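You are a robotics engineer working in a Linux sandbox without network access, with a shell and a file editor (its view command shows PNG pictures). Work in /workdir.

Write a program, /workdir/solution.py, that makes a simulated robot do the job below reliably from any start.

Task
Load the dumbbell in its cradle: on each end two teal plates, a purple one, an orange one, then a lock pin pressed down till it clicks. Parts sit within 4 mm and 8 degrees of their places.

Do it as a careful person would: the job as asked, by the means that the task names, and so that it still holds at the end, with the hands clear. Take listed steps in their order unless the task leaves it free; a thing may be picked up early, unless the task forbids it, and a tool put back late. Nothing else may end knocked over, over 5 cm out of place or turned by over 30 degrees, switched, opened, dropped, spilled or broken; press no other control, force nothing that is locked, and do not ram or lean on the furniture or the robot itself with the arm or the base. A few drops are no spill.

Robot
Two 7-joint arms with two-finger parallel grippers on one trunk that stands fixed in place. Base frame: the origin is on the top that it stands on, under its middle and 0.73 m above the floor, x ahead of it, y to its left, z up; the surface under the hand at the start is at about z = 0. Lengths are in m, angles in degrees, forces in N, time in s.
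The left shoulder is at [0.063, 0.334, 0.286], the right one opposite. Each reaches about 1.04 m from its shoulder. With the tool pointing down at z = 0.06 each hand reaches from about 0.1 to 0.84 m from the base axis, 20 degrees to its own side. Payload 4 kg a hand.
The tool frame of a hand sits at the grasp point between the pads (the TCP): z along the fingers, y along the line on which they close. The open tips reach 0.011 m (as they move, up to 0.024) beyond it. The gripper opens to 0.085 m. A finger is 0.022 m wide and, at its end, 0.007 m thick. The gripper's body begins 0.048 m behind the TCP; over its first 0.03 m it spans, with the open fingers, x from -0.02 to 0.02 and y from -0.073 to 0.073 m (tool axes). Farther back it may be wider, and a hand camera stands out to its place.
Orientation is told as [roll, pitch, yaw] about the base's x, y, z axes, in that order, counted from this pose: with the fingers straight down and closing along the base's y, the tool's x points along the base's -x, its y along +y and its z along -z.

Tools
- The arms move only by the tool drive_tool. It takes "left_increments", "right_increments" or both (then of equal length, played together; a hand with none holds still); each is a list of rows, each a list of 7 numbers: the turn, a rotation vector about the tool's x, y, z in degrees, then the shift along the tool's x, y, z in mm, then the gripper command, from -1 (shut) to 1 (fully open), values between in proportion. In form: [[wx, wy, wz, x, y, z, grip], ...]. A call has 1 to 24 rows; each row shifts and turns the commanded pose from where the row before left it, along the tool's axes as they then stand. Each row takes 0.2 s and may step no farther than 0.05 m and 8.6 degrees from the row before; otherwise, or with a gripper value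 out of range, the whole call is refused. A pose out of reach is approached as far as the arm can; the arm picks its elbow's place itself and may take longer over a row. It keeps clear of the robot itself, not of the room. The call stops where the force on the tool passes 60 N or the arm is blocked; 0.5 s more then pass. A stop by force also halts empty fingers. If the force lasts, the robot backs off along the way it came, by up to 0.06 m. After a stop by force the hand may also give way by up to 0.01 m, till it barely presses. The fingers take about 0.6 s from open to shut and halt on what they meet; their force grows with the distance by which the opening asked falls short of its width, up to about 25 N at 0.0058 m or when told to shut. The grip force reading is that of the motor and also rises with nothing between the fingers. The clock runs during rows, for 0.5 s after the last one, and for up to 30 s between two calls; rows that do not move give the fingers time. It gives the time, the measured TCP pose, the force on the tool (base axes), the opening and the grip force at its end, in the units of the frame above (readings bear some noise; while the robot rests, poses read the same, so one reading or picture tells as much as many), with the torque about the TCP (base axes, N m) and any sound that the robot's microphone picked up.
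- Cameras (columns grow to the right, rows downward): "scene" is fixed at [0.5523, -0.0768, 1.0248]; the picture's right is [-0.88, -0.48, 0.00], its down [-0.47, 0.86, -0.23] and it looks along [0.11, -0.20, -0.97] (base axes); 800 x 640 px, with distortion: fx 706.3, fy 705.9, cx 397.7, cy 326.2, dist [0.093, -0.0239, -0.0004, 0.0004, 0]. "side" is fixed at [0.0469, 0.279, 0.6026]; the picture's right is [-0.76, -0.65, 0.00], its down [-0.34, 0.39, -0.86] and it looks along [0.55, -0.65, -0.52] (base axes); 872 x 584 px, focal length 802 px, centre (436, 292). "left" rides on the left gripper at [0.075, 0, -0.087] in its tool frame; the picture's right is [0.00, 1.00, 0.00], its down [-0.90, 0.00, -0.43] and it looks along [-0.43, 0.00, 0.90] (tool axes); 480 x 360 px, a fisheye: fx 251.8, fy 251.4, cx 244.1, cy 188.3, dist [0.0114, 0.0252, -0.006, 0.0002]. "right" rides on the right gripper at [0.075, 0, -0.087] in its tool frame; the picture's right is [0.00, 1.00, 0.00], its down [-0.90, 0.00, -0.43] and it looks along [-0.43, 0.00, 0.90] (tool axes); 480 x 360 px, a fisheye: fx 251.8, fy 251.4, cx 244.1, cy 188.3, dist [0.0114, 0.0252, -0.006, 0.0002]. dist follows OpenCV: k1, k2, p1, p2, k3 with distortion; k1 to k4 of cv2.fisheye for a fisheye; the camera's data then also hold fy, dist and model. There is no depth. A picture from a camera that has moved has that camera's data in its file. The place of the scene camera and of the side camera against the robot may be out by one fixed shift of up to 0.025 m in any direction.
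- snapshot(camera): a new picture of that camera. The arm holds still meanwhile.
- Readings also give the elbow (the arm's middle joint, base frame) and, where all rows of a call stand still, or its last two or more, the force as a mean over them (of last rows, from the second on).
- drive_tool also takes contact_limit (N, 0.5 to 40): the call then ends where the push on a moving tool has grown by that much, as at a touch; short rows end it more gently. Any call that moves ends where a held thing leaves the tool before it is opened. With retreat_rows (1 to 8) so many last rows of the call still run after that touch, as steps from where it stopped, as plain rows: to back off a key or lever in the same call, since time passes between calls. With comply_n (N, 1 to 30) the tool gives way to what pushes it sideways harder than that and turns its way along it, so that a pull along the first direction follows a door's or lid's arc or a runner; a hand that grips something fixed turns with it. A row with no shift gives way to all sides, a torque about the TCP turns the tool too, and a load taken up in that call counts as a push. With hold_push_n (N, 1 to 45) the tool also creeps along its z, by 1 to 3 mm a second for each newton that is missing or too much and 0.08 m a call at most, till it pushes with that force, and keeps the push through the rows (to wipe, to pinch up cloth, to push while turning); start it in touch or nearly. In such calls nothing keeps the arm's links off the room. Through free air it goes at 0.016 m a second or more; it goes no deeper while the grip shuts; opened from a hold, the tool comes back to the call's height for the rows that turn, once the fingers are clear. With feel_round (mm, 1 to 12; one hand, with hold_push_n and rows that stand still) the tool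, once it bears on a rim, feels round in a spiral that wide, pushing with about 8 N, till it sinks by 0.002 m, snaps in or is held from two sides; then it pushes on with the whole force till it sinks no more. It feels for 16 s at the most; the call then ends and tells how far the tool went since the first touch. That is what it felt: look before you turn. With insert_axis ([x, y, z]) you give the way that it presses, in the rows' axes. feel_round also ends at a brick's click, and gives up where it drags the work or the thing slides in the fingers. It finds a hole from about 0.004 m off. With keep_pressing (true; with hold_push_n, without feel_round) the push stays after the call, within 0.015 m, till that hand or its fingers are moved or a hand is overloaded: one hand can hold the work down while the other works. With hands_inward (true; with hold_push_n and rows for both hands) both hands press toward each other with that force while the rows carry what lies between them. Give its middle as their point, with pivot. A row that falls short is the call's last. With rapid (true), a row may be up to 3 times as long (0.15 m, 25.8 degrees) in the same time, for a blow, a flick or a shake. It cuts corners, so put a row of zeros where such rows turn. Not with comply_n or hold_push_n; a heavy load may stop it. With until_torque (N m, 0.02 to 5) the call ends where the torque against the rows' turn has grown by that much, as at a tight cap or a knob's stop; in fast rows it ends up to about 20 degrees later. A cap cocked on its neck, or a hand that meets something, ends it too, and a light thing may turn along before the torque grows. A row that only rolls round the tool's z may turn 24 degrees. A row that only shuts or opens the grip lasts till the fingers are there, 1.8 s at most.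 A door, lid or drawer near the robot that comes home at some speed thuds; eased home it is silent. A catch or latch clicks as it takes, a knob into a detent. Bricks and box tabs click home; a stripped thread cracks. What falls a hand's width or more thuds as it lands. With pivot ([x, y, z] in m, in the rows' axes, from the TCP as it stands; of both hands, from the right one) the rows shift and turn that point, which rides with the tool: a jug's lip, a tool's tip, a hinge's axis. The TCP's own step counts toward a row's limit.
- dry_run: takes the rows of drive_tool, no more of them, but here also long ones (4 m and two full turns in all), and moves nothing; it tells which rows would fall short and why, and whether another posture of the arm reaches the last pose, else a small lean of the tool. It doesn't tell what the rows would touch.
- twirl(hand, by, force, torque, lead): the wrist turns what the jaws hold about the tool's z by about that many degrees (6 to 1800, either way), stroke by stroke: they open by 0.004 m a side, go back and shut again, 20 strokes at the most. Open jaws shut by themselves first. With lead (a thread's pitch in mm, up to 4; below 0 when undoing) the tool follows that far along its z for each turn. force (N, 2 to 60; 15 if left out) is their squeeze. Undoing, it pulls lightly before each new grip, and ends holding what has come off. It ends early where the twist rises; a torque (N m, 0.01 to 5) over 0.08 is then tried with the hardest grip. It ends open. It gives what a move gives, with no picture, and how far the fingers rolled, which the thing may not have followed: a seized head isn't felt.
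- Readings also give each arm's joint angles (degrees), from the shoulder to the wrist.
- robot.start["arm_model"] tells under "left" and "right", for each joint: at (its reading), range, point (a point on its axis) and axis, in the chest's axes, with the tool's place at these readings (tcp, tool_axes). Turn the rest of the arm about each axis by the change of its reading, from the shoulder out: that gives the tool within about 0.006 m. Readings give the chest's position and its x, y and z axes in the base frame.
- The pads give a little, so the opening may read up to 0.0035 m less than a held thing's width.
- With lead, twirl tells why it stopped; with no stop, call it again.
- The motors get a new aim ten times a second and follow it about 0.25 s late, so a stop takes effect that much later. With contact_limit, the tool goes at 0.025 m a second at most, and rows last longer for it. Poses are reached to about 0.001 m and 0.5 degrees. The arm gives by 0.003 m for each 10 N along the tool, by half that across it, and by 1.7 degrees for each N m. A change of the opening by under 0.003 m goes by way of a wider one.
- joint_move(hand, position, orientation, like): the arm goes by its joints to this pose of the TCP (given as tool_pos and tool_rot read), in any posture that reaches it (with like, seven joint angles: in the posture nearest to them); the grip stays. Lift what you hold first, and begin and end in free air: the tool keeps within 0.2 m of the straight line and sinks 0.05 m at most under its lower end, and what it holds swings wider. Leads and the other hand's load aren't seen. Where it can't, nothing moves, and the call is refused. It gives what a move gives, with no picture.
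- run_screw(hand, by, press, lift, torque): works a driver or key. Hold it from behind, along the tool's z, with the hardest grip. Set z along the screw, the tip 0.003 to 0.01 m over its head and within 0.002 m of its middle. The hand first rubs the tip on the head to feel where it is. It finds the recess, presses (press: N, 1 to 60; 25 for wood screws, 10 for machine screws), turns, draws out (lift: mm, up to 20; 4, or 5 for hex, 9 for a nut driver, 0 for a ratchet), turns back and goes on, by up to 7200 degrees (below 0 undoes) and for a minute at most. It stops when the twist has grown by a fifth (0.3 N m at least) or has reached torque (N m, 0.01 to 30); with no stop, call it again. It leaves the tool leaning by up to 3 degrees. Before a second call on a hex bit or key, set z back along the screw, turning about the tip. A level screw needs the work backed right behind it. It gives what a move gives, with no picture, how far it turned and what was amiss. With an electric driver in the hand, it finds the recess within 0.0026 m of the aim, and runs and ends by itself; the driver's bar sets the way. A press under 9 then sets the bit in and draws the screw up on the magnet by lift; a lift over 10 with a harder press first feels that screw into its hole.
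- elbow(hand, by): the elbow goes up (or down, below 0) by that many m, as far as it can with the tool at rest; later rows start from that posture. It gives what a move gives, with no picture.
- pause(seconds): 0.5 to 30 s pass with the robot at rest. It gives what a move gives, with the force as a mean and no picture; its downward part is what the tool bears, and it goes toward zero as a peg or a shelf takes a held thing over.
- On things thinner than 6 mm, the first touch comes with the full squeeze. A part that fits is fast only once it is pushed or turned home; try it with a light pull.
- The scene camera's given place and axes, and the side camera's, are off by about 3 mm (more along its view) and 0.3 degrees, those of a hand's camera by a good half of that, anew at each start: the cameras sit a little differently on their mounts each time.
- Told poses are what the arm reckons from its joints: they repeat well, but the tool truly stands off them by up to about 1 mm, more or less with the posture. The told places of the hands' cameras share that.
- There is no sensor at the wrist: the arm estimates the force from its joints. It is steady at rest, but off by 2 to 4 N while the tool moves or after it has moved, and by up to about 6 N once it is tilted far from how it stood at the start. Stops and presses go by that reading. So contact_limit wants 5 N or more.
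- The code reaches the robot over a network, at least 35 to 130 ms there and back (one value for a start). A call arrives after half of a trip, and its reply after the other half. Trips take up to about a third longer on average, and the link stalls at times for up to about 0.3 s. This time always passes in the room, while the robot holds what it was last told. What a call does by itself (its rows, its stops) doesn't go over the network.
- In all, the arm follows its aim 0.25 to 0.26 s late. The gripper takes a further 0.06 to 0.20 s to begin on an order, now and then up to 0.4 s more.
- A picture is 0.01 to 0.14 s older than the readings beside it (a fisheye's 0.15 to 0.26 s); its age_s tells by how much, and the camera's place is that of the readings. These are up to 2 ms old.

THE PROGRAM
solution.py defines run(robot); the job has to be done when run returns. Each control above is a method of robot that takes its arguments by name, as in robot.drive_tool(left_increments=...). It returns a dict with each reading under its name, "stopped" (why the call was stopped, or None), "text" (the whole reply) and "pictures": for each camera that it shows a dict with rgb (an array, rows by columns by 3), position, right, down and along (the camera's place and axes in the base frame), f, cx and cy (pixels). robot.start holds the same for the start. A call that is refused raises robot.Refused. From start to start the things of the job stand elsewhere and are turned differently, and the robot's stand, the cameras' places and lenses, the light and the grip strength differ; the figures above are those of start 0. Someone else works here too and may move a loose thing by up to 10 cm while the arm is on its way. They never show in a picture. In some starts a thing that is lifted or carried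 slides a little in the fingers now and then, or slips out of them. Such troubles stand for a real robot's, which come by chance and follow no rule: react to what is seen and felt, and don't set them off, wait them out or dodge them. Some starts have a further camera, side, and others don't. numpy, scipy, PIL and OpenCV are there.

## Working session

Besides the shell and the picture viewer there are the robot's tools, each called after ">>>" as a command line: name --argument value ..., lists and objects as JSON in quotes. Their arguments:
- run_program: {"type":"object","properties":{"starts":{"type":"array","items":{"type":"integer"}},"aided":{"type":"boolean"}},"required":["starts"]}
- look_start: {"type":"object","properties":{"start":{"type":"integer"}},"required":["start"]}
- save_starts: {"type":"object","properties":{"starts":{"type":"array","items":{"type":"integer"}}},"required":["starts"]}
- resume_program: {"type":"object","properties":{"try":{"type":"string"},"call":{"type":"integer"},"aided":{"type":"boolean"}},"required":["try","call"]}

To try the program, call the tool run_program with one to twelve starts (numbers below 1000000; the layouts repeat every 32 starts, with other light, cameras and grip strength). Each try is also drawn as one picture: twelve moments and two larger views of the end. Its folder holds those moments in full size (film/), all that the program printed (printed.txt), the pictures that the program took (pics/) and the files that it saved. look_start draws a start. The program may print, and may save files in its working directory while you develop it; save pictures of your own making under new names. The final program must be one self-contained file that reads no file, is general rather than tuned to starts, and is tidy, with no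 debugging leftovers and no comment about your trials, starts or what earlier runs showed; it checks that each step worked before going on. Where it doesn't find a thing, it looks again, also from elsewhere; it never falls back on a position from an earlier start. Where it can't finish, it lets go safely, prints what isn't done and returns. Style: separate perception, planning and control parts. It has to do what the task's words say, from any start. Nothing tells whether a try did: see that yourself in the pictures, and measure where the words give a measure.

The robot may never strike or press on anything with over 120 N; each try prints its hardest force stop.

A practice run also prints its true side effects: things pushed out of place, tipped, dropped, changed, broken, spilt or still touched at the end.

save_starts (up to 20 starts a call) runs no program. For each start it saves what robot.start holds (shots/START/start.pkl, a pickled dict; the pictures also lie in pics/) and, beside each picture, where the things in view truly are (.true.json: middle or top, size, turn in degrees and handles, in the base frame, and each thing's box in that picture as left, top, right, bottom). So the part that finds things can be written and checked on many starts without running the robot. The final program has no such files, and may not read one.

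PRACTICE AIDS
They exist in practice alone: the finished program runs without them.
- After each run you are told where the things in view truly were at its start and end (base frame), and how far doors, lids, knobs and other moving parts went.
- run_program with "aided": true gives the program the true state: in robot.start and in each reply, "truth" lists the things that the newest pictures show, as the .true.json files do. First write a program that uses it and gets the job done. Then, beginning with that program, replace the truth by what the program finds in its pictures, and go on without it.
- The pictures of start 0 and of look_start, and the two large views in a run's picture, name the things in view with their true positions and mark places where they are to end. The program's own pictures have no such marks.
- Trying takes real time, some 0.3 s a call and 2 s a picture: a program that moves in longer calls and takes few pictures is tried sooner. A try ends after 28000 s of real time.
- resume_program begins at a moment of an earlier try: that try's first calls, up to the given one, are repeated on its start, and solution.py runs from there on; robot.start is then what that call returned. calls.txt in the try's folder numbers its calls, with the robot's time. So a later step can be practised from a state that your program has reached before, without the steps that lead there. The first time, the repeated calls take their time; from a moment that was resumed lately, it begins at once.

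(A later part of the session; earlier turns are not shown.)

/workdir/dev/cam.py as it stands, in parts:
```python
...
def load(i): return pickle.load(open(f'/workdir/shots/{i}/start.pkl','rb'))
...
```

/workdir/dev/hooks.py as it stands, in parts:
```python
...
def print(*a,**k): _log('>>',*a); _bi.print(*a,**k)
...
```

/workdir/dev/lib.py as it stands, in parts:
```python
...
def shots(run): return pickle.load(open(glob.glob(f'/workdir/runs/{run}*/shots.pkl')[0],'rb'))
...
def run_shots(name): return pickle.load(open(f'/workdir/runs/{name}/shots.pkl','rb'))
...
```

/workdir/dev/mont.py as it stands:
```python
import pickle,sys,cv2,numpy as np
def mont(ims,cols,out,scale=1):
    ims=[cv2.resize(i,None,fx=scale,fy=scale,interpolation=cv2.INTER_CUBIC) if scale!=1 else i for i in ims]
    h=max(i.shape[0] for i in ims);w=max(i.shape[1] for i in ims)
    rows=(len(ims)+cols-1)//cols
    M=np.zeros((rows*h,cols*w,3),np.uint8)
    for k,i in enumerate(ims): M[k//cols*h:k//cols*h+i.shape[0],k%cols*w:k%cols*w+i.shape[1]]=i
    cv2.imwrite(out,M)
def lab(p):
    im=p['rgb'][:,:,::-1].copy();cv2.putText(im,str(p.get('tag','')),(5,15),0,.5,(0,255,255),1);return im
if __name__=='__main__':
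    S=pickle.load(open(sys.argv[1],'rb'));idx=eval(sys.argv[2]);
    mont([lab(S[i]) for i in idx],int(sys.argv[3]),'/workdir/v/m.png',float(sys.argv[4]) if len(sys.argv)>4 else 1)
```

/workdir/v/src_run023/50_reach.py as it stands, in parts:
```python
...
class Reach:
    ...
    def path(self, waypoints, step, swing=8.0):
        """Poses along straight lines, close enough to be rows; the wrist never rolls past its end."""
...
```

View /workdir/runs/025_start247/film.png

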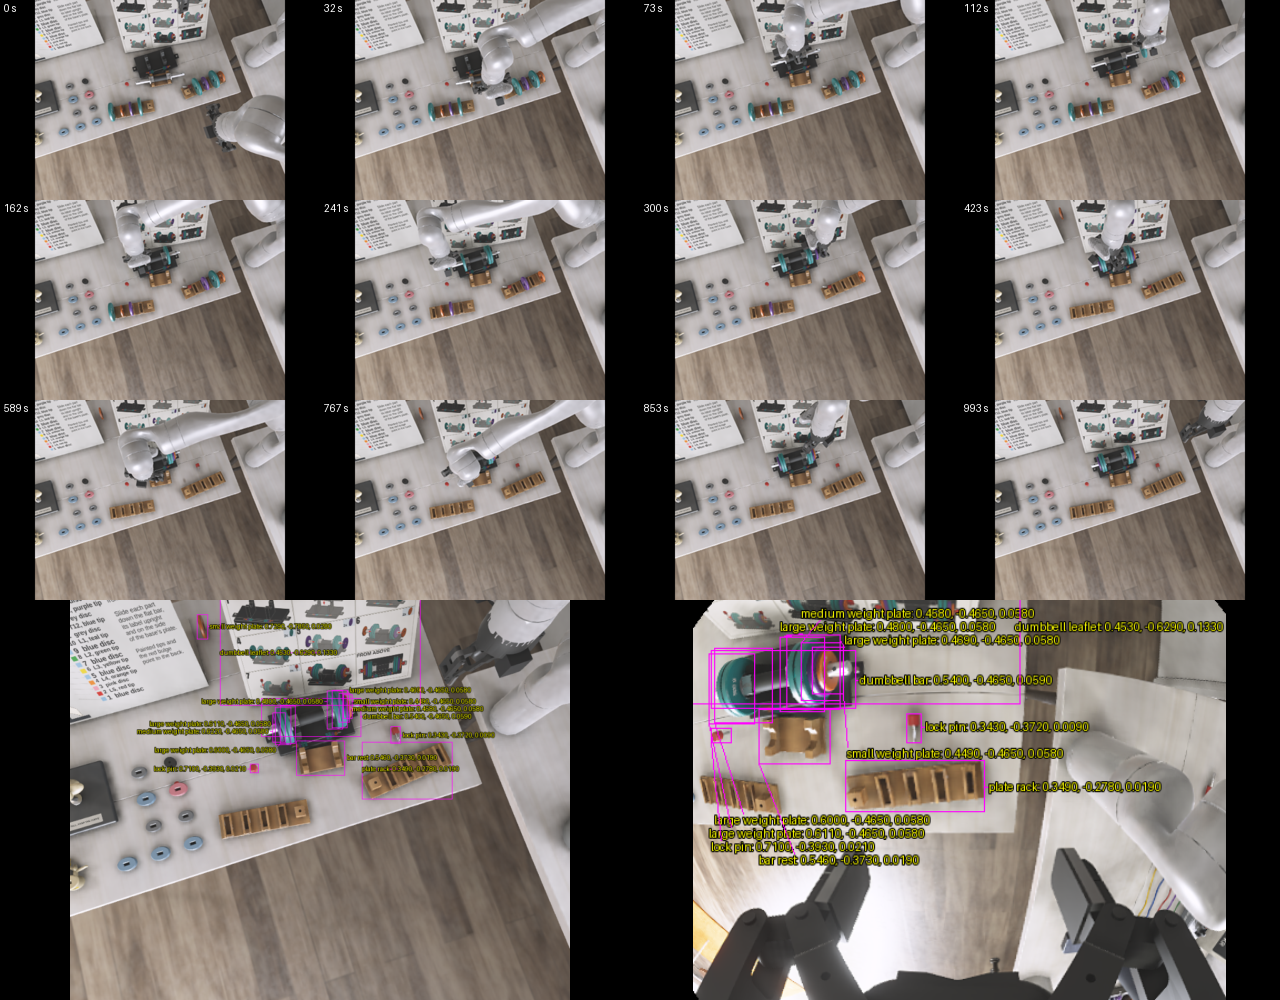

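```bash
cd /workdir; sed -n 332,352p runs/025_start247/log.txt | cut -c1-260; ls runs/025_start247/film runs/025_start247/pics | head -40; cat src/54_planner.py
```

```text
STEP Transfer orange [768.8, -277.4, 37.8] -> bar y261 l20|y270 l0 short 21 cost 0.0 cpu 29
  [216] drive 1  t 389.2 [431.5, -465.3, 155.0] [0.3, 0.1, -179.8] F [-0.1, 1.0, 0.2] gap 28.2 0.1 q [-12, 22, 10, 110, -5, 48, 26] 
  [217] drive 13  t 393.2 [763.5, -315.1, 154.3] [0.1, 19.9, -99.1] F [0.0, -0.8, 1.0] gap 25.0 0.0 q [-11, 65, -17, 30, -5, 84, 86] 
  [218] drive 4  t 395.3 [763.4, -314.7, 140.1] [0.1, 19.9, -99.1] F [-0.4, -1.1, 2.0] gap 25.0 0.0 q [-11, 65, -17, 32, -5, 82, 86] 
  [219] shot 47 right
    confirm orange True a0.98/66 moved [-0.2, 2.8, 0.0] 0.8deg err [0.6, 0.3, -0.2] tilt 90
  [220] drive 15 {'contact_limit': 10} t 399.0 [767.4, -287.2, 73.9] [0.1, 19.9, -98.1] F [-0.2, -0.8, 1.6] gap 25.0 0.0 q [-10, 69, -17, 36, -4, 74, 87] 
    feel short -0.7
  [221] drive 1  t 400.2 [766.6, -287.4, 73.3] [0.1, 19.9, -98.1] F [-0.3, 0.4, 1.9] gap 8.0 39.2 q [-10, 69, -17, 36, -4, 74, 87] 
  [222] drive 6  t 402.0 [766.9, -287.7, 103.7] [-0.3, 20.0, -98.3] F [-1.2, -0.2, -1.3] gap 8.0 38.6 q [-9, 68, -17, 33, -4, 78, 86] 
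  [223] shot 48 right
    confirm orange True a0.95/58 moved [0.3, 0.0, 1.2] 0.2deg err [1.0, 0.5, 0.3] tilt 90
    confirm rack True a0.90/239 moved [-0.3, 1.1, -0.0] 0.6deg err [0.9, -1.0, -0.0] tilt 0
  [224] drive 21  t 404.8 [765.5, -377.3, 103.6] [0.7, 12.0, -94.8] F [-0.6, 0.9, 1.7] gap 0.0 31.3 q [-12, 70, -13, 27, 0, 84, 92] stopped in row 10 (right hand): the held thing left the tool; the commanded pose is now the measured one 
>> Setback: the right arm was stopped: stopped in row 10 (right hand): the held thing left the tool; the commanded pose is now the measured one.
  [225] drive 1  t 405.8 [765.4, -376.4, 103.6] [0.7, 12.1, -94.7] F [-0.3, 0.8, 1.7] gap 8.0 0.1 q [-12, 70, -14, 27, 0, 84, 92] 
  [226] drive 7  t 407.8 [763.2, -389.4, 162.1] [1.5, 11.8, -94.5] F [0.1, 0.5, 0.5] gap 8.0 0.0 q [-12, 67, -13, 21, 0, 92, 92] 
  [227] drive 2  t 408.8 [763.1, -389.7, 214.0] [4.7, 11.6, -93.9] F [0.1, -0.3, 1.1] gap 8.0 0.0 q [-12, 63, -14, 21, 0, 92, 92] 
  [228] drive 21  t 413.6 [454.0, -443.7, 214.4] [-0.1, 3.3, 115.1] F [1.1, 0.0, -0.2] gap 85.1 0.1 q [3, 18, 23, 104, -6, 57, -43] 
  [229] drive 4  t 415.0 [453.9, -443.8, 214.1] [-0.1, 3.3, 115.2] F [0.2, -0.1, 0.0] gap 85.1 0.0 q [3, 18, 23, 104, -6, 57, -43] 
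  [230] shot 49 right
runs/025_start247/film:
00_0s.png
01_32s.png
02_73s.png
03_112s.png
04_162s.png
05_241s.png
06_300s.png
07_423s.png
08_589s.png
09_767s.png
10_853s.png
11_993s.png

runs/025_start247/pics:
000_left.json
000_left.png
000_right.json
000_right.png
000_scene.json
000_scene.png
000_side.json
000_side.png
006_scene.json
006_scene.png
009_right.json
009_right.png
013_right.json
013_right.png
017_right.json
017_right.png
023_right.json
023_right.png
028_right.json
028_right.png
031_right.json
031_right.png
035_right.json
035_right.png
040_right.json
# ======================================================================================
# Planning, part 3: motions that keep clear of everything
# ======================================================================================

Placement = namedtuple("Placement", "berth seat short")
Transfer = namedtuple("Transfer", "thing grasp placement")
Haul = namedtuple("Haul", "thing grasp goal")
Poke = namedtuple("Poke", "thing start end")
# A push from start to end, which should take the thing to its home. The arm gives, so it is aimed beyond.
Stroke = namedtuple("Stroke", "thing home opening start end overruns force")

HOVER, RETREAT, LIFT, HEADROOM = 70 * MM, 60 * MM, 30 * MM, 12 * MM
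TRAVEL_MARGIN = 16 * MM
END_ZONE, END_MARGIN = 60 * MM, 6 * MM      # where a carry begins and ends, the things have just been seen
SLIDE_ROOM = 12 * MM                # under a carried thing, which may slide down in the fingers
STEEPEST_LEAN = 66
STRADDLE_OPENING, POKE_GAP = 28 * MM, 3 * MM
SHOVE_OVERRUN, SHOVE_FORCE = 2 * MM, 18
PRESS_OVERRUNS, PRESS_FORCE = np.arange(3, 16, 3) * MM, 35


@functools.lru_cache(maxsize=None)
def hand_skin(gap_mm):
    return np.vstack([gripper_shape(gap_mm).skin, WRIST.skin])


def corners_between(start, end):
    """Places for a bend in the way between two places, the shortest ways first."""
    low, high = np.minimum(start, end) - (40 * MM, 0), np.maximum(start, end) + (40 * MM, 0)
    corners = np.array(list(itertools.product(*np.linspace(low, high, 5).T)))
    lengths = np.linalg.norm(corners - start, axis=1) + np.linalg.norm(corners - end, axis=1)
    return list(corners[np.argsort(lengths)])


class Planner:
    """Plans among a set of things. Close work keeps the margin; chance varies the choices."""

    def __init__(self, reach, things, margin, chance=lambda: 0.0):
        self.reach, self.things, self.margin, self.chance = reach, list(things), margin, chance
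        self.obstacles = {obstacle: obstacle.bounds for obstacle in (BENCH, *self.things)}
        self.grasps = functools.lru_cache(None)(lambda thing: list(grasps_for(thing)))
        self.rough_grasps = functools.lru_cache(None)(lambda thing: list(rough_grasps_for(thing)))
        self.can_grip = functools.lru_cache(None)(self._can_grip)

    def supposing(self, gone=(), added=()):
        things = [thing for thing in self.things if thing not in gone]
        return Planner(self.reach, [*things, *added], self.margin, self.chance)

    def _touched(self, points, margin, ignored=()):
        """The obstacles that come nearer to the points than the margin."""
        coordinates = np.ascontiguousarray(points.T)
        for obstacle, (low, high) in self.obstacles.items():
            if obstacle not in ignored:
                near = np.ones(len(points), bool)
                for values, least, most in zip(coordinates, low - margin, high + margin):
                    near &= (values > least) & (values < most)
                if near.any() and obstacle.clearance(points[near], margin + MM) < margin:
                    yield obstacle

    def _sweeps(self, skin, frames, margin, ignored=()):
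        """Whether the points keep the margin in all the frames. A few of them are tried first."""
        batches = itertools.chain([np.vstack([apply(frame, skin[::17]) for frame in frames])],
                                  (apply(frame, skin) for frame in frames))
        return not any(any(self._touched(points, margin, ignored)) for points in batches)

    def _passes(self, opening, *waypoints, ignored=()):
        """Whether the hand can go straight from pose to pose in close work."""
        tools = [waypoints[0], *self.reach.path(waypoints, 10 * MM)]
        clear = self._sweeps(hand_skin(round(opening / MM)), tools, self.margin, ignored)
        return clear and self.reach.allows(waypoints)

    def _crossing(self, ends, corner):
        """Poses from one end to the other: straight, or by way of a corner."""
        if corner is not None:
            straight = self.reach.path(ends, 20 * MM)
            before, after = (np.linalg.norm(corner - tool[:3, 3]) for tool in ends)
            bend = straight[int(before / (before + after) * (len(straight) - 1))]
            ends = [ends[0], pose(corner, bend[:3, :3]), ends[1]]
        return [ends[0], *map(self.reach.within, self.reach.path(ends, 40 * MM))]

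    def _is_roomy(self, across, skin, load):
        """Whether the hand, and the load that it may have, keep their margins on the way across."""
        tools = np.array([across[0], *self.reach.path(across, 14 * MM if load else 20 * MM)])
        distances = np.linalg.norm(tools[:, None, :3, 3] - tools[[0, -1], :3, 3], axis=-1)
        at_ends = distances.min(1) < END_ZONE
        end_margin = np.clip(distances.max() / 2, MM, END_MARGIN if load else TRAVEL_MARGIN)
        return all(self._sweeps(skin, frames, margin)
                   and (load is None or self._sweeps(load.skin, pose(-SLIDE_ROOM * Z) @ frames, margin))
                   for frames, margin in ((tools[~at_ends], TRAVEL_MARGIN), (tools[at_ends], end_margin))
                   if len(frames))

    def route(self, start, end, opening, load=None, corners=()):
        """Waypoints up, across and down, as low as is safe.

        The load is a thing in the tool frame. By one of the corners (x, y), the way may lead round obstacles.
        """
        skin = hand_skin(round(opening / MM))
        skin = skin if load is None else np.vstack([skin, load.skin])
        beside = [list(self._touched(apply(tool, skin), MM)) for tool in (start, end)]
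        lowest = (min if corners else max)(start[2, 3], end[2, 3])
        for height in np.arange(lowest, 0.42, 8 * MM if corners else 15 * MM):
            ends = [self.reach.within(shifted(tool, max(height - tool[2, 3], 0) * Z)) for tool in (start, end)]
            legs = [self.reach.path(leg, 10 * MM) for leg in zip((start, end), ends)]
            for corner in (None, *(np.r_[corner, height] for corner in corners)):
                across = self._crossing(ends, corner)
                if self.reach.allows(across[1:]) and self._is_roomy(across, skin, load):
                    clear = all(self._sweeps(skin, leg, MM, near) for leg, near in zip(legs, beside))
                    return [*across, end] if clear else None
        return None

    def _can_grip(self, thing, grasp):
        tool = thing.frame @ grasp.stance
        return (self._passes(grasp.width, tool, ignored=[thing]) and self._passes(grasp.opening, tool)
                and self._passes(grasp.opening, tool, self.reach.backed(tool, HOVER)))

    def is_grippable(self, thing):
        return any(self.can_grip(thing, grasp) for grasp in self.grasps(thing))

    def _is_vacant(self, thing, berth, seat):
        """Whether the thing itself can slide into the seat."""
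        frames = [berth.frame(seat, short) for short in np.arange(3 * MM, berth.lead + 5 * MM, 5 * MM)]
        others = [obstacle for obstacle in self.obstacles if obstacle.kind in ("backdrop", berth.host.kind)]
        return self._sweeps(thing.shape.skin, frames, 0, [thing, *others])

    def placement(self, thing, grasp, berth, seat):
        """How far the hand can take the thing into the seat and still let go; None if not far enough."""
        def tool(short):
            return berth.frame(seat, short) @ grasp.hold

        opening = min(grasp.width + RELEASE_PLAY, FULL_OPENING)
        if not self._passes(grasp.width, tool(berth.slack), tool(berth.lead), ignored=[thing]):
            return None
        for short in np.arange(0, berth.slack + MM / 2, MM):
            if self._passes(opening, tool(short), ignored=[thing]):
                clear = self._passes(opening, tool(short), self.reach.backed(tool(short), RETREAT), ignored=[thing])
                return Placement(berth, seat, short) if clear else None
        return None

    def transfer(self, thing, berth, held=None):
        """The easiest way to take the thing to the berth, or None. It may be held in some grasp already."""
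        if not (self._is_vacant(thing, berth, berth.seats[0]) and (held or self.is_grippable(thing))):
            return None
        grasps = [held] if held else self.grasps(thing)
        stances, holds = np.array([(grasp.stance, grasp.hold) for grasp in grasps]).swapaxes(0, 1)
        places = berth.host.frame @ np.array(berth.seats) @ holds[:, None]
        lined_up = pose(-berth.lead * berth.host.frame[:3, :3] @ berth.inward) @ places
        costs = self.reach.effort(thing.frame @ stances) + [grasp.cost + self.chance() for grasp in grasps]
        costs = costs[:, None] + np.maximum(self.reach.effort(places), self.reach.effort(lined_up))
        costs[lean_of(places) > STEEPEST_LEAN] = np.inf
        while np.isfinite(costs.min()):
            chosen, seat = np.unravel_index(costs.argmin(), costs.shape)
            grasp = grasps[chosen]
            if not (held or self.can_grip(thing, grasp)):
                costs[chosen] = np.inf
                continue
            placement = self.placement(thing, grasp, berth, berth.seats[seat])
            if placement and self.carry(thing, grasp, thing.frame @ grasp.stance, placement):
                return Transfer(thing, grasp, placement)
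            costs[(np.abs(places - places[chosen, seat]) < [0.03, 0.03, 0.03, 3 * MM]).all((2, 3))] = np.inf
        return None

    def carry(self, thing, grasp, start, placement, low=False):
        """The route of a held thing to a little above where it is lined up.

        A low route goes round things rather than over them, so that what slips does not fall far.
        """
        berth = placement.berth
        end = self.reach.within(shifted(berth.frame(placement.seat, berth.lead) @ grasp.hold, HEADROOM * Z))
        corners = corners_between(start[:2, 3], end[:2, 3]) if low else ()
        return self.supposing([thing]).route(start, end, grasp.width, thing.at(inverse(grasp.hold)), corners)

    def slides(self, things, shift):
        """Whether the things can slide that far together. They may graze what they stand on or lie against."""
        points = np.vstack([thing.skin for thing in things])
        grazed = list(self._touched(points, self.margin + MM, things))
        frames = [pose(share * shift) for share in np.linspace(0, 1, 13)[1:]]
        return (self._sweeps(points, frames, self.margin, [*things, *grazed])
                and self._sweeps(points + 2 * MM * Z, frames, -1.5 * MM, things))

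    def haul(self, thing, riders, shift):
        """Slides a gripped thing, with what stands in it."""
        grasps = [grasp for grasp in (*self.grasps(thing), *self.rough_grasps(thing)) if self.can_grip(thing, grasp)]
        for grasp in sorted(grasps, key=lambda grasp: grasp.cost + self.reach.effort(thing.frame @ grasp.stance)):
            start = thing.frame @ grasp.stance
            end = shifted(start, shift)
            if self._passes(grasp.opening, start, end, self.reach.backed(end, RETREAT), ignored=[thing, *riders]):
                return Haul(thing, grasp, shifted(thing.frame, shift))
        return None

    def poke(self, thing, shift):
        """Pushes a loose part along with the tips of the shut fingers."""
        way, fingers, points = unit(shift), gripper_shape(0).skin, thing.skin
        offsets, lowest = points - thing.position, np.r_[thing.position[:2], points[:, 2].min()]
        behind = -(offsets @ way)[np.abs(offsets @ np.cross(Z, way)) < 12 * MM].min()
        starts = []
        for yaw, lean, height in itertools.product(range(0, 360, 30), range(-60, 61, 15), (5, 9, 13, 30)):
            axes = turn(Z, yaw) @ turn(Y, lean) @ DOWN
            tool = pose(lowest + height * MM * Z - finger_reach(0) * axes[:, 2], axes)
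            hand = apply(tool, fingers)
            hand = hand[hand[:, 2] < points[:, 2].max() - 3 * MM]
            if len(hand):
                starts.append(shifted(tool, -(((hand - thing.position) @ way).max() + behind + POKE_GAP) * way))
        strokes = [(start, shifted(start, shift + POKE_GAP * way)) for start in starts if self._passes(0, start)]
        stroke = self._clearest(strokes, 0, [thing])
        return stroke and Poke(thing, *stroke)

    def _clearest(self, pairs, opening, ignored):
        """The easiest of some straight strokes that the hand can make."""
        for start, end in sorted(pairs, key=lambda pair: self.reach.effort(pair[0]) + self.chance()):
            if (self._passes(opening, start, end, ignored=ignored)
                    and self._passes(opening, start, self.reach.backed(start, HOVER), ignored=ignored)
                    and self._passes(opening, end, self.reach.backed(end, RETREAT), ignored=ignored)):
                return start, end
        return None

    def shove(self, dumbbell, end):
        """Pushes the plates of one end home with the sides of the fingers, astride the sleeve.

        A bar that stands out to this end is pushed on till it is in the middle of the cradle.
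        """
        bar, plates = dumbbell.bar, dumbbell.plates(end)
        home, loose = plate_place(len(plates) - 1), dumbbell.looseness(end)
        behind = PLATE_THICKNESS[plates[-1].kind] / 2 + FINGER_HALF_WIDTH
        pairs = []
        for spin, flip in itertools.product(range(-40, 41, 10), (1, -1)):
            axes = turn(X, spin) @ axes_from(-Z, flip * Y)
            astride = pose(axes @ [0, 0, 7 * MM - finger_reach(STRADDLE_OPENING)], axes)
            start, stop = (bar.frame @ shifted(astride, end * (middle + behind) * X)
                           for middle in (home + max(loose, 0) + 9 * MM, home))
            pairs.append((self.reach.within(start, 4), stop))
        stroke = self._clearest(pairs, STRADDLE_OPENING, plates)
        overrun = SHOVE_OVERRUN + np.clip(end * dumbbell.offset[0], 0, 3 * MM)
        return stroke and Stroke(plates[-1], shifted(plates[-1].frame, -end * loose * bar.axis), STRADDLE_OPENING,
                                 *stroke, [overrun], SHOVE_FORCE)

    def pull_off(self, dumbbell, end):
        """Draws the outermost plate off the sleeve. Left near the sleeve's end, its weight tips the bar."""
        plate = dumbbell.plates(end)[-1]
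        outward = unit((plate.position - dumbbell.bar.position) * [1, 1, 0])
        along = np.linalg.norm(plate.position - dumbbell.bar.position)
        return self.haul(plate, [], (BAR_END + 30 * MM - along) * outward)

    def press(self, dumbbell, end):
        """Presses a pin down with the tips of the shut fingers, clear of the plates."""
        bar, pin, rise = dumbbell.bar, dumbbell.pin(end), dumbbell.pin_rise(end)
        top = pin_mouth(end) + PIN_HEAD * Z + end * 4.5 * MM * X
        pairs = []
        for spin, flip in itertools.product((0, -8, 8, -16, 16), (1, -1)):
            axes = turn(X, spin) @ axes_from(-Z, flip * Y)
            pairs.append([bar.frame @ pose(top + above * Z - finger_reach(0) * axes[:, 2], axes)
                          for above in (max(rise, 5 * MM) + 8 * MM, 0)])
        stroke = self._clearest(pairs, 0.0, [pin])
        return stroke and Stroke(pin, shifted(pin.frame, -rise * Z), 0.0, *stroke, PRESS_OVERRUNS, PRESS_FORCE)

    def vantage(self, target, yaw, slant, distance):
        """A clear pose from which the camera looks at the target, slanted towards its own side."""
        for less, farther in itertools.product((0, 8, 16, 24), (0, 0.04, 0.08)):
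            axes = downward(yaw)
            axes = turn(axes[:, 1], angle_between(Z, CAMERA_SIGHT) - slant + less) @ axes
            for lean in range(0, 45, 5):
                outward = turn(np.cross(target - self.reach.shoulder, Z), lean)
                tool = viewpoint(target, outward @ axes, distance + farther)
                if self.reach.allows(tool):
                    if self._sweeps(hand_skin(round(FULL_OPENING / MM)), [tool], TRAVEL_MARGIN):
                        return tool
                    break
        return None
```

```bash
cd /workdir; export OMP_NUM_THREADS=1; cat > /tmp/a.py <<'EOF'
exec(open('/workdir/dev/lib.py').read())
S=run_shots('025_start247')
for i,p in enumerate(S):
    if i>=47:
        T=[x for x in p['truth'] or [] if 'small' in x['name']]
        print(i,p['state']['time_s'],[(np.round(x['centre'],3).tolist(),x['yaw'],x['tilt']) for x in T])
    if i>75: break
EOF
python3 /tmp/a.py; grep -l "held thing left" runs/*/printed.txt | wc -l;  grep -c "held thing left" runs/02[2-5]*/printed.txt | grep -v ":0"
```

```text
47 395.3 [([0.449, -0.465, 0.058], -90.0, 90), ([0.768, -0.275, 0.038], -97.0, 90), ([0.905, -0.335, 0.004], 180.0, 0)]
48 402.0 [([0.449, -0.465, 0.058], -90.0, 90), ([0.768, -0.275, 0.068], -98.0, 90), ([0.905, -0.335, 0.004], 180.0, 0)]
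49 415.0 [([0.449, -0.465, 0.058], -90.0, 90), ([0.729, -0.785, 0.028], 85.0, 90)]
50 419.4 [([0.449, -0.465, 0.058], -90.0, 90), ([0.729, -0.785, 0.028], 85.0, 90), ([0.905, -0.335, 0.004], 180.0, 0)]
51 424.4 [([0.449, -0.465, 0.058], -90.0, 90), ([0.729, -0.785, 0.028], 85.0, 90)]
52 431.2 [([0.449, -0.465, 0.058], -90.0, 90), ([0.729, -0.785, 0.028], 85.0, 90), ([0.905, -0.335, 0.004], 180.0, 0)]
53 435.3 [([0.449, -0.465, 0.058], -90.0, 90), ([0.729, -0.785, 0.028], 85.0, 90), ([0.905, -0.335, 0.004], 180.0, 0)]
54 438.3 [([0.449, -0.465, 0.058], -90.0, 90), ([0.729, -0.785, 0.028], 85.0, 90)]
55 450.4 [([0.449, -0.465, 0.058], -90.0, 90), ([0.729, -0.785, 0.028], 85.0, 90)]
56 453.6 [([0.449, -0.465, 0.058], -90.0, 90), ([0.729, -0.785, 0.028], 85.0, 90)]
57 458.9 [([0.449, -0.465, 0.058], -90.0, 90), ([0.729, -0.785, 0.028], 85.0, 90)]
58 463.4 [([0.449, -0.465, 0.058], -90.0, 90), ([0.729, -0.785, 0.028], 85.0, 90), ([0.905, -0.335, 0.004], 180.0, 0)]
59 466.8 [([0.449, -0.465, 0.058], -90.0, 90), ([0.729, -0.785, 0.028], 85.0, 90)]
60 470.0 [([0.449, -0.465, 0.058], -90.0, 90), ([0.729, -0.785, 0.028], 85.0, 90)]
61 482.0 [([0.449, -0.465, 0.058], -90.0, 90), ([0.729, -0.785, 0.028], 85.0, 90)]
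62 485.8 [([0.449, -0.465, 0.058], -90.0, 90), ([0.729, -0.785, 0.028], 85.0, 90), ([0.905, -0.335, 0.004], 180.0, 0)]
63 490.5 [([0.449, -0.465, 0.058], -90.0, 90), ([0.729, -0.785, 0.028], 85.0, 90), ([0.905, -0.335, 0.004], 180.0, 0)]
64 497.9 [([0.449, -0.465, 0.058], -90.0, 90), ([0.729, -0.785, 0.028], 85.0, 90), ([0.905, -0.335, 0.004], 180.0, 0)]
65 502.0 [([0.449, -0.465, 0.058], -90.0, 90), ([0.729, -0.785, 0.028], 85.0, 90)]
66 505.1 [([0.449, -0.465, 0.058], -90.0, 90), ([0.729, -0.785, 0.028], 85.0, 90)]
67 515.0 [([0.449, -0.465, 0.058], -90.0, 90), ([0.729, -0.785, 0.028], 85.0, 90)]
68 519.4 [([0.449, -0.465, 0.058], -90.0, 90), ([0.729, -0.785, 0.028], 85.0, 90), ([0.905, -0.335, 0.004], 180.0, 0)]
69 524.8 [([0.449, -0.465, 0.058], -90.0, 90), ([0.729, -0.785, 0.028], 85.0, 90)]
70 532.4 [([0.449, -0.465, 0.058], -90.0, 90), ([0.729, -0.785, 0.028], 85.0, 90), ([0.905, -0.335, 0.004], 180.0, 0)]
71 538.0 [([0.449, -0.465, 0.058], -90.0, 90), ([0.729, -0.785, 0.028], 85.0, 90), ([0.905, -0.335, 0.004], 180.0, 0)]
72 541.1 [([0.449, -0.465, 0.058], -90.0, 90), ([0.729, -0.785, 0.028], 85.0, 90)]
73 555.3 [([0.449, -0.465, 0.058], -90.0, 90), ([0.729, -0.785, 0.028], 85.0, 90)]
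74 562.0 [([0.449, -0.465, 0.058], -90.0, 90), ([0.729, -0.785, 0.028], 85.0, 90)]
75 569.4 [([0.449, -0.465, 0.058], -90.0, 90), ([0.729, -0.785, 0.028], 85.0, 90)]
76 577.4 [([0.449, -0.465, 0.058], -90.0, 90), ([0.729, -0.785, 0.028], 85.0, 90)]
22
runs/022_start136/printed.txt:1
runs/022_start139/printed.txt:2
runs/022_start150/printed.txt:3
runs/023_start232/printed.txt:1
runs/024_start238/printed.txt:1
runs/024_start240/printed.txt:1
runs/024_start241/printed.txt:1
runs/025_start247/printed.txt:1
runs/025_start251/printed.txt:2
```

View /workdir/runs/025_start247/film/11_993s.png

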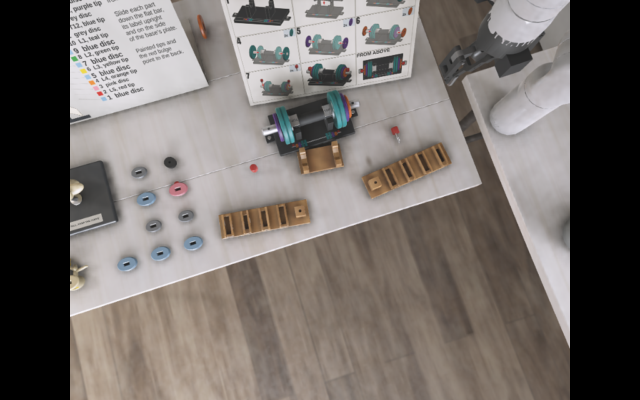

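```bash
cd /workdir; export OMP_NUM_THREADS=1; cat > /tmp/a.py <<'EOF'
exec(open('/workdir/dev/lib.py').read())
import re
K={'teal':'large weight plate','purple':'medium weight plate','orange':'small weight plate','pin':'lock pin','bar':'dumbbell bar'}
for d in sorted(glob.glob('/workdir/runs/0*')):
    if not os.path.exists(d+'/log.txt') or not os.path.exists(d+'/shots.pkl'): continue
    L=open(d+'/log.txt').read().split('\n')
    if not any('held thing left' in l for l in L): continue
    S=pickle.load(open(d+'/shots.pkl','rb'))
    kind=None;prev=None;shot=None;tgrip=None
    for l in L:
        if l.startswith('STEP'): kind=l.split()[2]
        m=re.search(r'shot (\d+)',l)
        if m: shot=int(m.group(1))
        m=re.search(r'drive (\d+) (\{.*?\})? t ([\d.]+) (\[.*?\]) (\[.*?\]) F .*? gap ([\d.]+) ([\d.]+)',l)
        if m:
            t=float(m.group(3));p=np.array(eval(m.group(4)));g=float(m.group(7))
            if g>15 and (prev is None or prev[2]<15): tgrip=t
            if 'held thing left' in l and 'Setback' not in l:
                before=[np.array(x['centre']) for x in S[shot]['truth'] or [] if x['name']==K[kind]]
                after=[]
                for s in S[shot+1:shot+8]:
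                    for x in s['truth'] or []:
                        if x['name']==K[kind] and min([np.linalg.norm(np.array(x['centre'])-b) for b in before] or [1])>0.004 and x['centre'][0]<0.89 and abs(x['centre'][2]-.058)>.002: after.append(x)
                a=after[-1] if after else None
                print(os.path.basename(d),kind,'held %.1fs'%(t-(tgrip or t)),'at',p.round(0),'last move',(p-prev[1]).round(0),'rot',m.group(5),'-> ',a and ((np.array(a['centre'])*1e3-p*[1,1,0]).round(0),a['yaw'],a['tilt']))
            prev=(t,p,g)
EOF
python3 /tmp/a.py
```

```text
012_start22 orange held 4.5s at [ 400. -412.  155.] last move [ 147. -205.   -0.] rot [-0.2, -0.5, -89.8] ->  (array([-72.,  28.,  28.]), 93.0, 90)
013_start5 purple held 5.5s at [ 401. -416.  155.] last move [-0. -0. -1.] rot [-0.2, -0.3, -90.0] ->  (array([-3., 13., 34.]), -115.0, 69)
013_start5 purple held 9.0s at [ 675. -415.  100.] last move [0. 0. 0.] rot [0.3, -0.2, -90.0] ->  (array([-0., -0., 35.]), -90.0, 90)
014_start17 teal held 10.0s at [ 418. -418.  117.] last move [18. -0.  2.] rot [0.3, 0.2, -89.7] ->  None
016_start20 teal held 4.0s at [ 670. -312.  195.] last move [ 0. -0. 72.] rot [0.2, 0.1, -88.5] ->  None
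017_start17 pin held 5.8s at [ 751. -383.  111.] last move [126.   3.  -1.] rot [-0.5, 14.9, -135.0] ->  (array([-105.,   64.,    9.]), -139.0, 91)
017_start18 bar held 4.2s at [ 340. -404.  127.] last move [ 0. -0. -0.] rot [-20.0, 0.9, -179.0] ->  (array([ 0., 23., 21.]), 180.0, 11)
017_start18 orange held 10.6s at [ 661. -414.   97.] last move [-15.  -0.  -1.] rot [0.2, 0.0, -90.0] ->  None
017_start29 orange held 7.9s at [ 405. -415.  130.] last move [  0.   1. -25.] rot [0.1, -0.2, -89.8] ->  (array([  2., -21.,  28.]), -90.0, 90)
017_start29 pin held 7.0s at [ 607. -378.  187.] last move [ 198. -169.    0.] rot [0.0, -0.2, -154.5] ->  (array([-33.,  19.,  21.]), 47.0, 91)
017_start8 bar held 4.1s at [ 639. -306.  120.] last move [-0.  0. 51.] rot [0.1, -0.3, 179.8] ->  (array([ 1., -2., 32.]), 174.0, 0)
017_start8 purple held 2.1s at [ 719. -206.  112.] last move [-0.  1. 30.] rot [-0.3, 0.0, -95.4] ->  None
017_start8 purple held 13.6s at [ 773. -409.   98.] last move [ 0.  0. -0.] rot [3.8, -9.9, -90.7] ->  (array([ 48., -10.,   5.]), 82.0, 180)
018_start40 teal held 8.6s at [ 776. -386.  199.] last move [ -26. -155.    7.] rot [4.5, -9.3, -90.4] ->  None
018_start40 pin held 5.3s at [ 489. -290.  114.] last move [31. 27. -1.] rot [-30.8, -29.1, 148.9] ->  (array([ -6., -44.,   9.]), 0.0, 91)
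018_start41 teal held 5.3s at [ 680. -466.  173.] last move [-59. -81.   1.] rot [0.3, 0.0, -90.3] ->  (array([-4., 54., 12.]), -89.0, 171)
018_start41 pin held 5.3s at [ 636. -356.  113.] last move [-100.   64.   -0.] rot [36.6, 18.9, -175.8] ->  (array([  3., -26.,   9.]), 55.0, 91)
018_start51 teal held 8.1s at [ 680. -406.  138.] last move [  1.  -0. -57.] rot [0.6, 0.0, -90.5] ->  (array([50., -2.,  6.]), -74.0, 0)
018_start51 teal held 1.4s at [ 751. -387.   58.] last move [ 1.  0. 28.] rot [0.0, -45.3, -59.9] ->  (array([-26., -23.,   6.]), -78.0, 0)
018_start51 teal held 3.3s at [ 749. -393.  100.] last move [ 2.  1. 42.] rot [-1.3, 47.0, 104.5] ->  (array([-22., -23.,   6.]), -75.0, 0)
018_start51 teal held 1.3s at [ 754. -406.   52.] last move [ 0.  1. 22.] rot [-1.7, 45.9, 88.9] ->  (array([-34.,  -9.,   6.]), -74.0, 0)
018_start51 teal held 1.5s at [ 717. -499.   62.] last move [ 2.  2. 33.] rot [-0.9, 46.6, 104.5] ->  (array([39.,  1.,  6.]), 103.0, 0)
018_start51 teal held 3.5s at [ 731. -488.  113.] last move [ 1.  0. 53.] rot [0.4, -45.1, -90.5] ->  (array([ 37., -17.,   6.]), 110.0, 0)
018_start51 teal held 5.0s at [ 730. -472.  113.] last move [-12.  23.   6.] rot [11.0, -13.9, -103.1] ->  None
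020_start1 teal held 1.2s at [ 338. -446.   50.] last move [-0. -1. 18.] rot [-0.1, -45.2, 150.0] ->  (array([-24.,  38.,   6.]), 82.0, 180)
020_start1 teal held 1.2s at [ 337. -448.   49.] last move [-0.  0. 18.] rot [0.3, -45.4, 149.7] ->  (array([-23.,  40.,  35.]), 82.0, 179)
020_start1 teal held 1.3s at [ 347. -410.   54.] last move [-0. -0. 20.] rot [0.0, -45.2, 105.1] ->  (array([-61., -13.,   6.]), 73.0, 180)
020_start1 teal held 3.8s at [ 332. -428.   67.] last move [-10. -18.   4.] rot [27.6, -35.7, 75.1] ->  (array([-42.,   0.,   6.]), 73.0, 180)
020_start1 teal held 1.2s at [ 270. -396.   49.] last move [-0. -0. 18.] rot [-0.3, -45.6, -134.9] ->  (array([ 20., -32.,   6.]), 73.0, 180)
020_start1 teal held 1.2s at [ 272. -398.   50.] last move [ 0. -0. 20.] rot [-0.2, -45.4, -135.0] ->  (array([ 18., -30.,   6.]), 73.0, 180)
020_start1 teal held 1.1s at [ 276. -401.   46.] last move [ 1. -0. 12.] rot [0.1, -45.3, -135.1] ->  None
020_start10 teal held 1.2s at [ 335. -330.   46.] last move [ 0. -0. 16.] rot [-0.2, -45.3, 120.3] ->  (array([20., 29.,  6.]), -22.0, 180)
020_start10 teal held 1.2s at [ 376. -320.   46.] last move [-0.  0. 12.] rot [-0.4, -45.4, -149.7] ->  (array([-15.,  10.,   6.]), -70.0, 0)
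020_start10 teal held 1.3s at [ 342. -331.   51.] last move [ 1.  1. 20.] rot [0.3, -45.2, 119.6] ->  (array([12., 15.,  6.]), -45.0, 180)
020_start10 teal held 1.2s at [ 334. -337.   44.] last move [-1.  1. 12.] rot [-0.4, -44.9, 120.1] ->  (array([-24.,  21.,  45.]), -90.0, 90)
020_start12 teal held 1.2s at [ 297. -402.   51.] last move [ 1.  1. 20.] rot [0.1, -45.0, -119.9] ->  (array([ 17., -18.,   6.]), -44.0, 0)
020_start12 teal held 1.1s at [ 305. -402.   47.] last move [ 2.  0. 15.] rot [0.3, -45.3, -120.2] ->  (array([-35., -17.,  44.]), 90.0, 90)
020_start12 teal held 1.2s at [ 311. -404.   49.] last move [ 1.  0. 17.] rot [0.4, -45.2, -120.2] ->  (array([  3., -15.,   6.]), 68.0, 180)
020_start12 teal held 1.1s at [ 299. -401.   48.] last move [-0.  1. 16.] rot [-0.3, -45.3, -119.6] ->  None
020_start13 teal held 1.1s at [ 345. -420.   46.] last move [-0.  0. 13.] rot [-0.4, -45.3, -104.6] ->  (array([-31.,   9.,   6.]), -46.0, 0)
020_start13 teal held 1.1s at [ 334. -430.   50.] last move [ 0. -0. 18.] rot [-0.3, -45.2, -149.4] ->  (array([-35.,  47.,   6.]), -45.0, 0)
020_start13 teal held 1.3s at [ 332. -425.   54.] last move [ 0.  1. 23.] rot [0.0, -45.5, -149.9] ->  (array([-36.,  47.,   6.]), -44.0, 0)
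020_start13 teal held 1.2s at [ 321. -406.   50.] last move [-0.  0. 18.] rot [-0.5, -45.3, -149.8] ->  (array([-27.,  32.,   6.]), -43.0, 0)
020_start13 teal held 1.2s at [ 320. -402.   50.] last move [ 0.  0. 19.] rot [0.0, -45.4, -150.0] ->  (array([-26.,  28.,   6.]), -43.0, 0)
020_start13 teal held 1.2s at [ 316. -397.   53.] last move [ 0.  1. 23.] rot [-0.5, -45.5, -149.7] ->  (array([-22.,  23.,   6.]), -43.0, 0)
020_start15 teal held 1.6s at [ 334. -395.   61.] last move [ 0.  1. 31.] rot [-0.1, -45.3, -105.0] ->  None
020_start15 teal held 1.3s at [ 335. -395.   46.] last move [ 0.  0. 14.] rot [0.1, -45.5, -104.9] ->  None
020_start16 teal held 1.0s at [ 300. -399.   46.] last move [ 0.  0. 13.] rot [0.0, -45.4, -120.1] ->  (array([ 30., -25.,   6.]), -3.0, 0)
020_start16 teal held 1.1s at [ 300. -400.   48.] last move [-0. -0. 15.] rot [0.0, -45.1, -120.0] ->  (array([ 32., -28.,   6.]), -4.0, 0)
020_start16 teal held 1.2s at [ 303. -400.   49.] last move [ 1.  0. 17.] rot [0.0, -44.8, -120.1] ->  (array([ 32., -29.,   6.]), -4.0, 0)
020_start16 teal held 1.3s at [ 306. -401.   53.] last move [-1. -0. 23.] rot [0.4, -45.2, -120.3] ->  (array([ 29., -28.,  33.]), -4.0, 3)
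020_start16 teal held 1.2s at [ 310. -404.   49.] last move [-0. -0. 17.] rot [-0.3, -45.4, -119.8] ->  (array([-54., -76.,   6.]), -113.0, 0)
020_start16 teal held 1.2s at [ 314. -406.   52.] last move [ 1.  0. 20.] rot [-0.1, -45.2, -119.8] ->  (array([-57., -74.,   6.]), -113.0, 0)
020_start16 teal held 7.1s at [ 305. -427.   70.] last move [-10. -19.  10.] rot [35.7, -9.4, 108.5] ->  (array([-48., -53.,   6.]), -113.0, 0)
020_start19 teal held 1.2s at [ 384. -412.   50.] last move [-0.  1. 20.] rot [0.1, -45.7, -104.8] ->  (array([-22.,  81.,   6.]), 95.0, 180)
020_start19 teal held 1.1s at [ 352. -383.   45.] last move [ 0. -1. 13.] rot [0.2, -45.3, -165.1] ->  (array([12., 51., 34.]), 93.0, 177)
020_start19 teal held 1.1s at [ 379. -409.   48.] last move [-0.  0. 16.] rot [-0.2, -45.6, -104.8] ->  (array([-15.,  77.,  34.]), 93.0, 177)
020_start19 teal held 8.5s at [ 338. -392.  102.] last move [-12. -35.  10.] rot [41.6, 31.4, 32.4] ->  None
020_start2 teal held 1.2s at [ 368. -404.   48.] last move [ 0.  0. 16.] rot [0.0, -45.0, 120.2] ->  None
020_start24 teal held 1.3s at [ 294. -395.   51.] last move [-0.  0. 20.] rot [0.9, -45.8, -120.4] ->  (array([-26.,  21.,  45.]), 90.0, 90)
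020_start24 teal held 1.2s at [ 331. -412.   53.] last move [-1.  0. 23.] rot [0.5, -45.7, 149.8] ->  (array([-63.,   6.,  80.]), 90.0, 89)
020_start24 teal held 4.2s at [ 290. -416.   63.] last move [0. 0. 0.] rot [0.0, -46.0, -119.9] ->  (array([-20.,  32.,  45.]), 90.0, 90)
020_start26 teal held 1.3s at [ 297. -388.   50.] last move [ 0.  0. 20.] rot [0.2, -45.0, -120.0] ->  (array([ 50., -35.,   6.]), 79.0, 180)
020_start26 teal held 1.1s at [ 307. -392.   43.] last move [ 1.  0. 10.] rot [0.2, -45.2, -120.4] ->  (array([ 41., -31.,  34.]), 81.0, 177)
020_start26 teal held 1.2s at [ 318. -398.   47.] last move [ 0. -1. 15.] rot [0.1, -45.1, -120.2] ->  (array([-47., -12.,  44.]), -91.0, 90)
020_start26 teal held 1.2s at [ 325. -402.   52.] last move [ 0.  0. 20.] rot [0.1, -45.1, -119.8] ->  (array([-10.,  -9.,   6.]), -46.0, 0)
020_start26 teal held 1.1s at [ 296. -389.   42.] last move [0. 0. 8.] rot [-0.1, -45.2, -120.0] ->  (array([ 26., -22.,   6.]), -44.0, 0)
020_start26 teal held 1.1s at [ 298. -388.   46.] last move [ 0.  0. 14.] rot [0.1, -45.3, -120.1] ->  (array([ 24., -23.,   6.]), -44.0, 0)
020_start26 teal held 1.2s at [ 299. -388.   51.] last move [ 0.  0. 20.] rot [0.4, -45.3, -120.1] ->  (array([ 23., -22.,   6.]), -44.0, 0)
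020_start4 teal held 1.4s at [ 309. -383.   58.] last move [-0.  1. 25.] rot [-0.7, -45.1, -149.7] ->  (array([-39.,  -2.,  45.]), -90.0, 90)
020_start6 teal held 1.4s at [ 316. -492.   59.] last move [ 0. -0. 29.] rot [0.3, -45.1, -165.2] ->  (array([ -1., -32.,   6.]), 71.0, 180)
021_start18 teal held 22.2s at [ 432. -417.  112.] last move [28. -1.  2.] rot [-0.1, 0.1, -90.0] ->  (array([-60.,   3.,   6.]), 56.0, 180)
021_start18 teal held 79.9s at [ 366. -443.   24.] last move [-0. -2.  9.] rot [-0.1, 0.2, 75.6] ->  (array([11., 56.,  6.]), 47.0, 180)
021_start18 teal held 1.7s at [ 355. -426.   47.] last move [ 3.  1. 31.] rot [-0.1, 0.2, 45.4] ->  (array([25., 27.,  8.]), 44.0, 177)
021_start18 teal held 3.9s at [ 382. -337.   72.] last move [-0.  0. 25.] rot [-0.4, 0.2, 120.0] ->  (array([-9., 21.,  6.]), 74.0, 180)
021_start18 teal held 0.0s at [ 355. -301.   24.] last move [ 6. -1.  8.] rot [-0.1, 0.6, -179.8] ->  (array([-55.,  -0.,   6.]), 68.0, 180)
021_start18 teal held 5.2s at [ 356. -284.   70.] last move [-10.  40.  54.] rot [0.2, -23.9, -75.3] ->  (array([-3., 12.,  6.]), 78.0, 180)
021_start18 teal held 63.9s at [ 353. -342.   24.] last move [-0.  1.  9.] rot [0.4, -0.1, 90.3] ->  None
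021_start29 purple held 1.9s at [ 713. -219.  112.] last move [ 0.  0. 30.] rot [0.3, -0.1, -95.1] ->  None
021_start5 bar held 7.3s at [ 616. -410.  115.] last move [-100.  -41.    0.] rot [-0.6, 0.6, -174.1] ->  (array([54., -1., 37.]), -176.0, 36)
021_start5 orange held 2.2s at [ 236. -246.   97.] last move [-0.  1. 29.] rot [0.4, -40.1, -85.1] ->  None
021_start8 teal held 15.7s at [ 528. -416.  126.] last move [27. -0.  3.] rot [0.2, 0.1, -90.4] ->  (array([-31., -12.,  41.]), -85.0, 57)
022_start136 teal held 5.0s at [ 791. -344.  118.] last move [ -11. -116.   -3.] rot [5.2, 1.9, -91.8] ->  (array([  2., -62.,  45.]), 84.0, 90)
022_start139 teal held 7.0s at [ 441. -429.  149.] last move [  23. -163.    1.] rot [-0.1, 0.0, -91.8] ->  (array([19.,  8., 13.]), -137.0, 9)
022_start139 teal held 2.1s at [ 431. -392.   39.] last move [-30.   1.   0.] rot [2.6, -36.7, -175.1] ->  (array([  2., -32.,   6.]), -133.0, 0)
022_start139 teal held 1.4s at [ 406. -419.   55.] last move [ 0. -1. 24.] rot [0.1, -44.9, 59.8] ->  None
022_start150 teal held 7.1s at [ 363. -373.  125.] last move [  65. -168.    0.] rot [0.4, -4.6, -88.8] ->  (array([ -32., -121.,   44.]), 92.0, 90)
022_start150 orange held 6.1s at [ 330. -356.  106.] last move [  78. -149.    5.] rot [0.5, -10.4, -87.9] ->  (array([-80.,  10.,   4.]), -62.0, 180)
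022_start150 orange held 9.1s at [ 290. -328.   85.] last move [ 0. -0.  0.] rot [37.3, 34.5, 113.2] ->  (array([-16., -58.,   4.]), -83.0, 180)
024_start238 teal held 7.1s at [ 284. -357.  125.] last move [  12. -158.   -0.] rot [-5.1, -10.1, -89.5] ->  (array([-5., 59., 45.]), -89.0, 90)
024_start240 teal held 5.6s at [ 686. -368.  117.] last move [  -9. -143.   -6.] rot [0.2, 0.0, -90.0] ->  (array([ 4., 52., 45.]), -90.0, 90)
024_start241 pin held 5.1s at [ 480. -315.   89.] last move [86. 23. 14.] rot [-13.5, -15.8, -155.1] ->  (array([-9.,  1., 11.]), -79.0, 96)
025_start247 orange held 4.6s at [ 766. -377.  104.] last move [ -1. -90.  -0.] rot [0.7, 12.0, -94.8] ->  (array([ -36., -408.,   28.]), 85.0, 90)
025_start251 teal held 8.9s at [ 679. -516.  138.] last move [  0.   0. -11.] rot [0.3, 0.1, -90.0] ->  (array([ 1., 11., 45.]), -89.0, 90)
025_start251 teal held 2.1s at [ 758. -287.  124.] last move [ 0.  0. 30.] rot [0.3, 0.1, -86.9] ->  None
```

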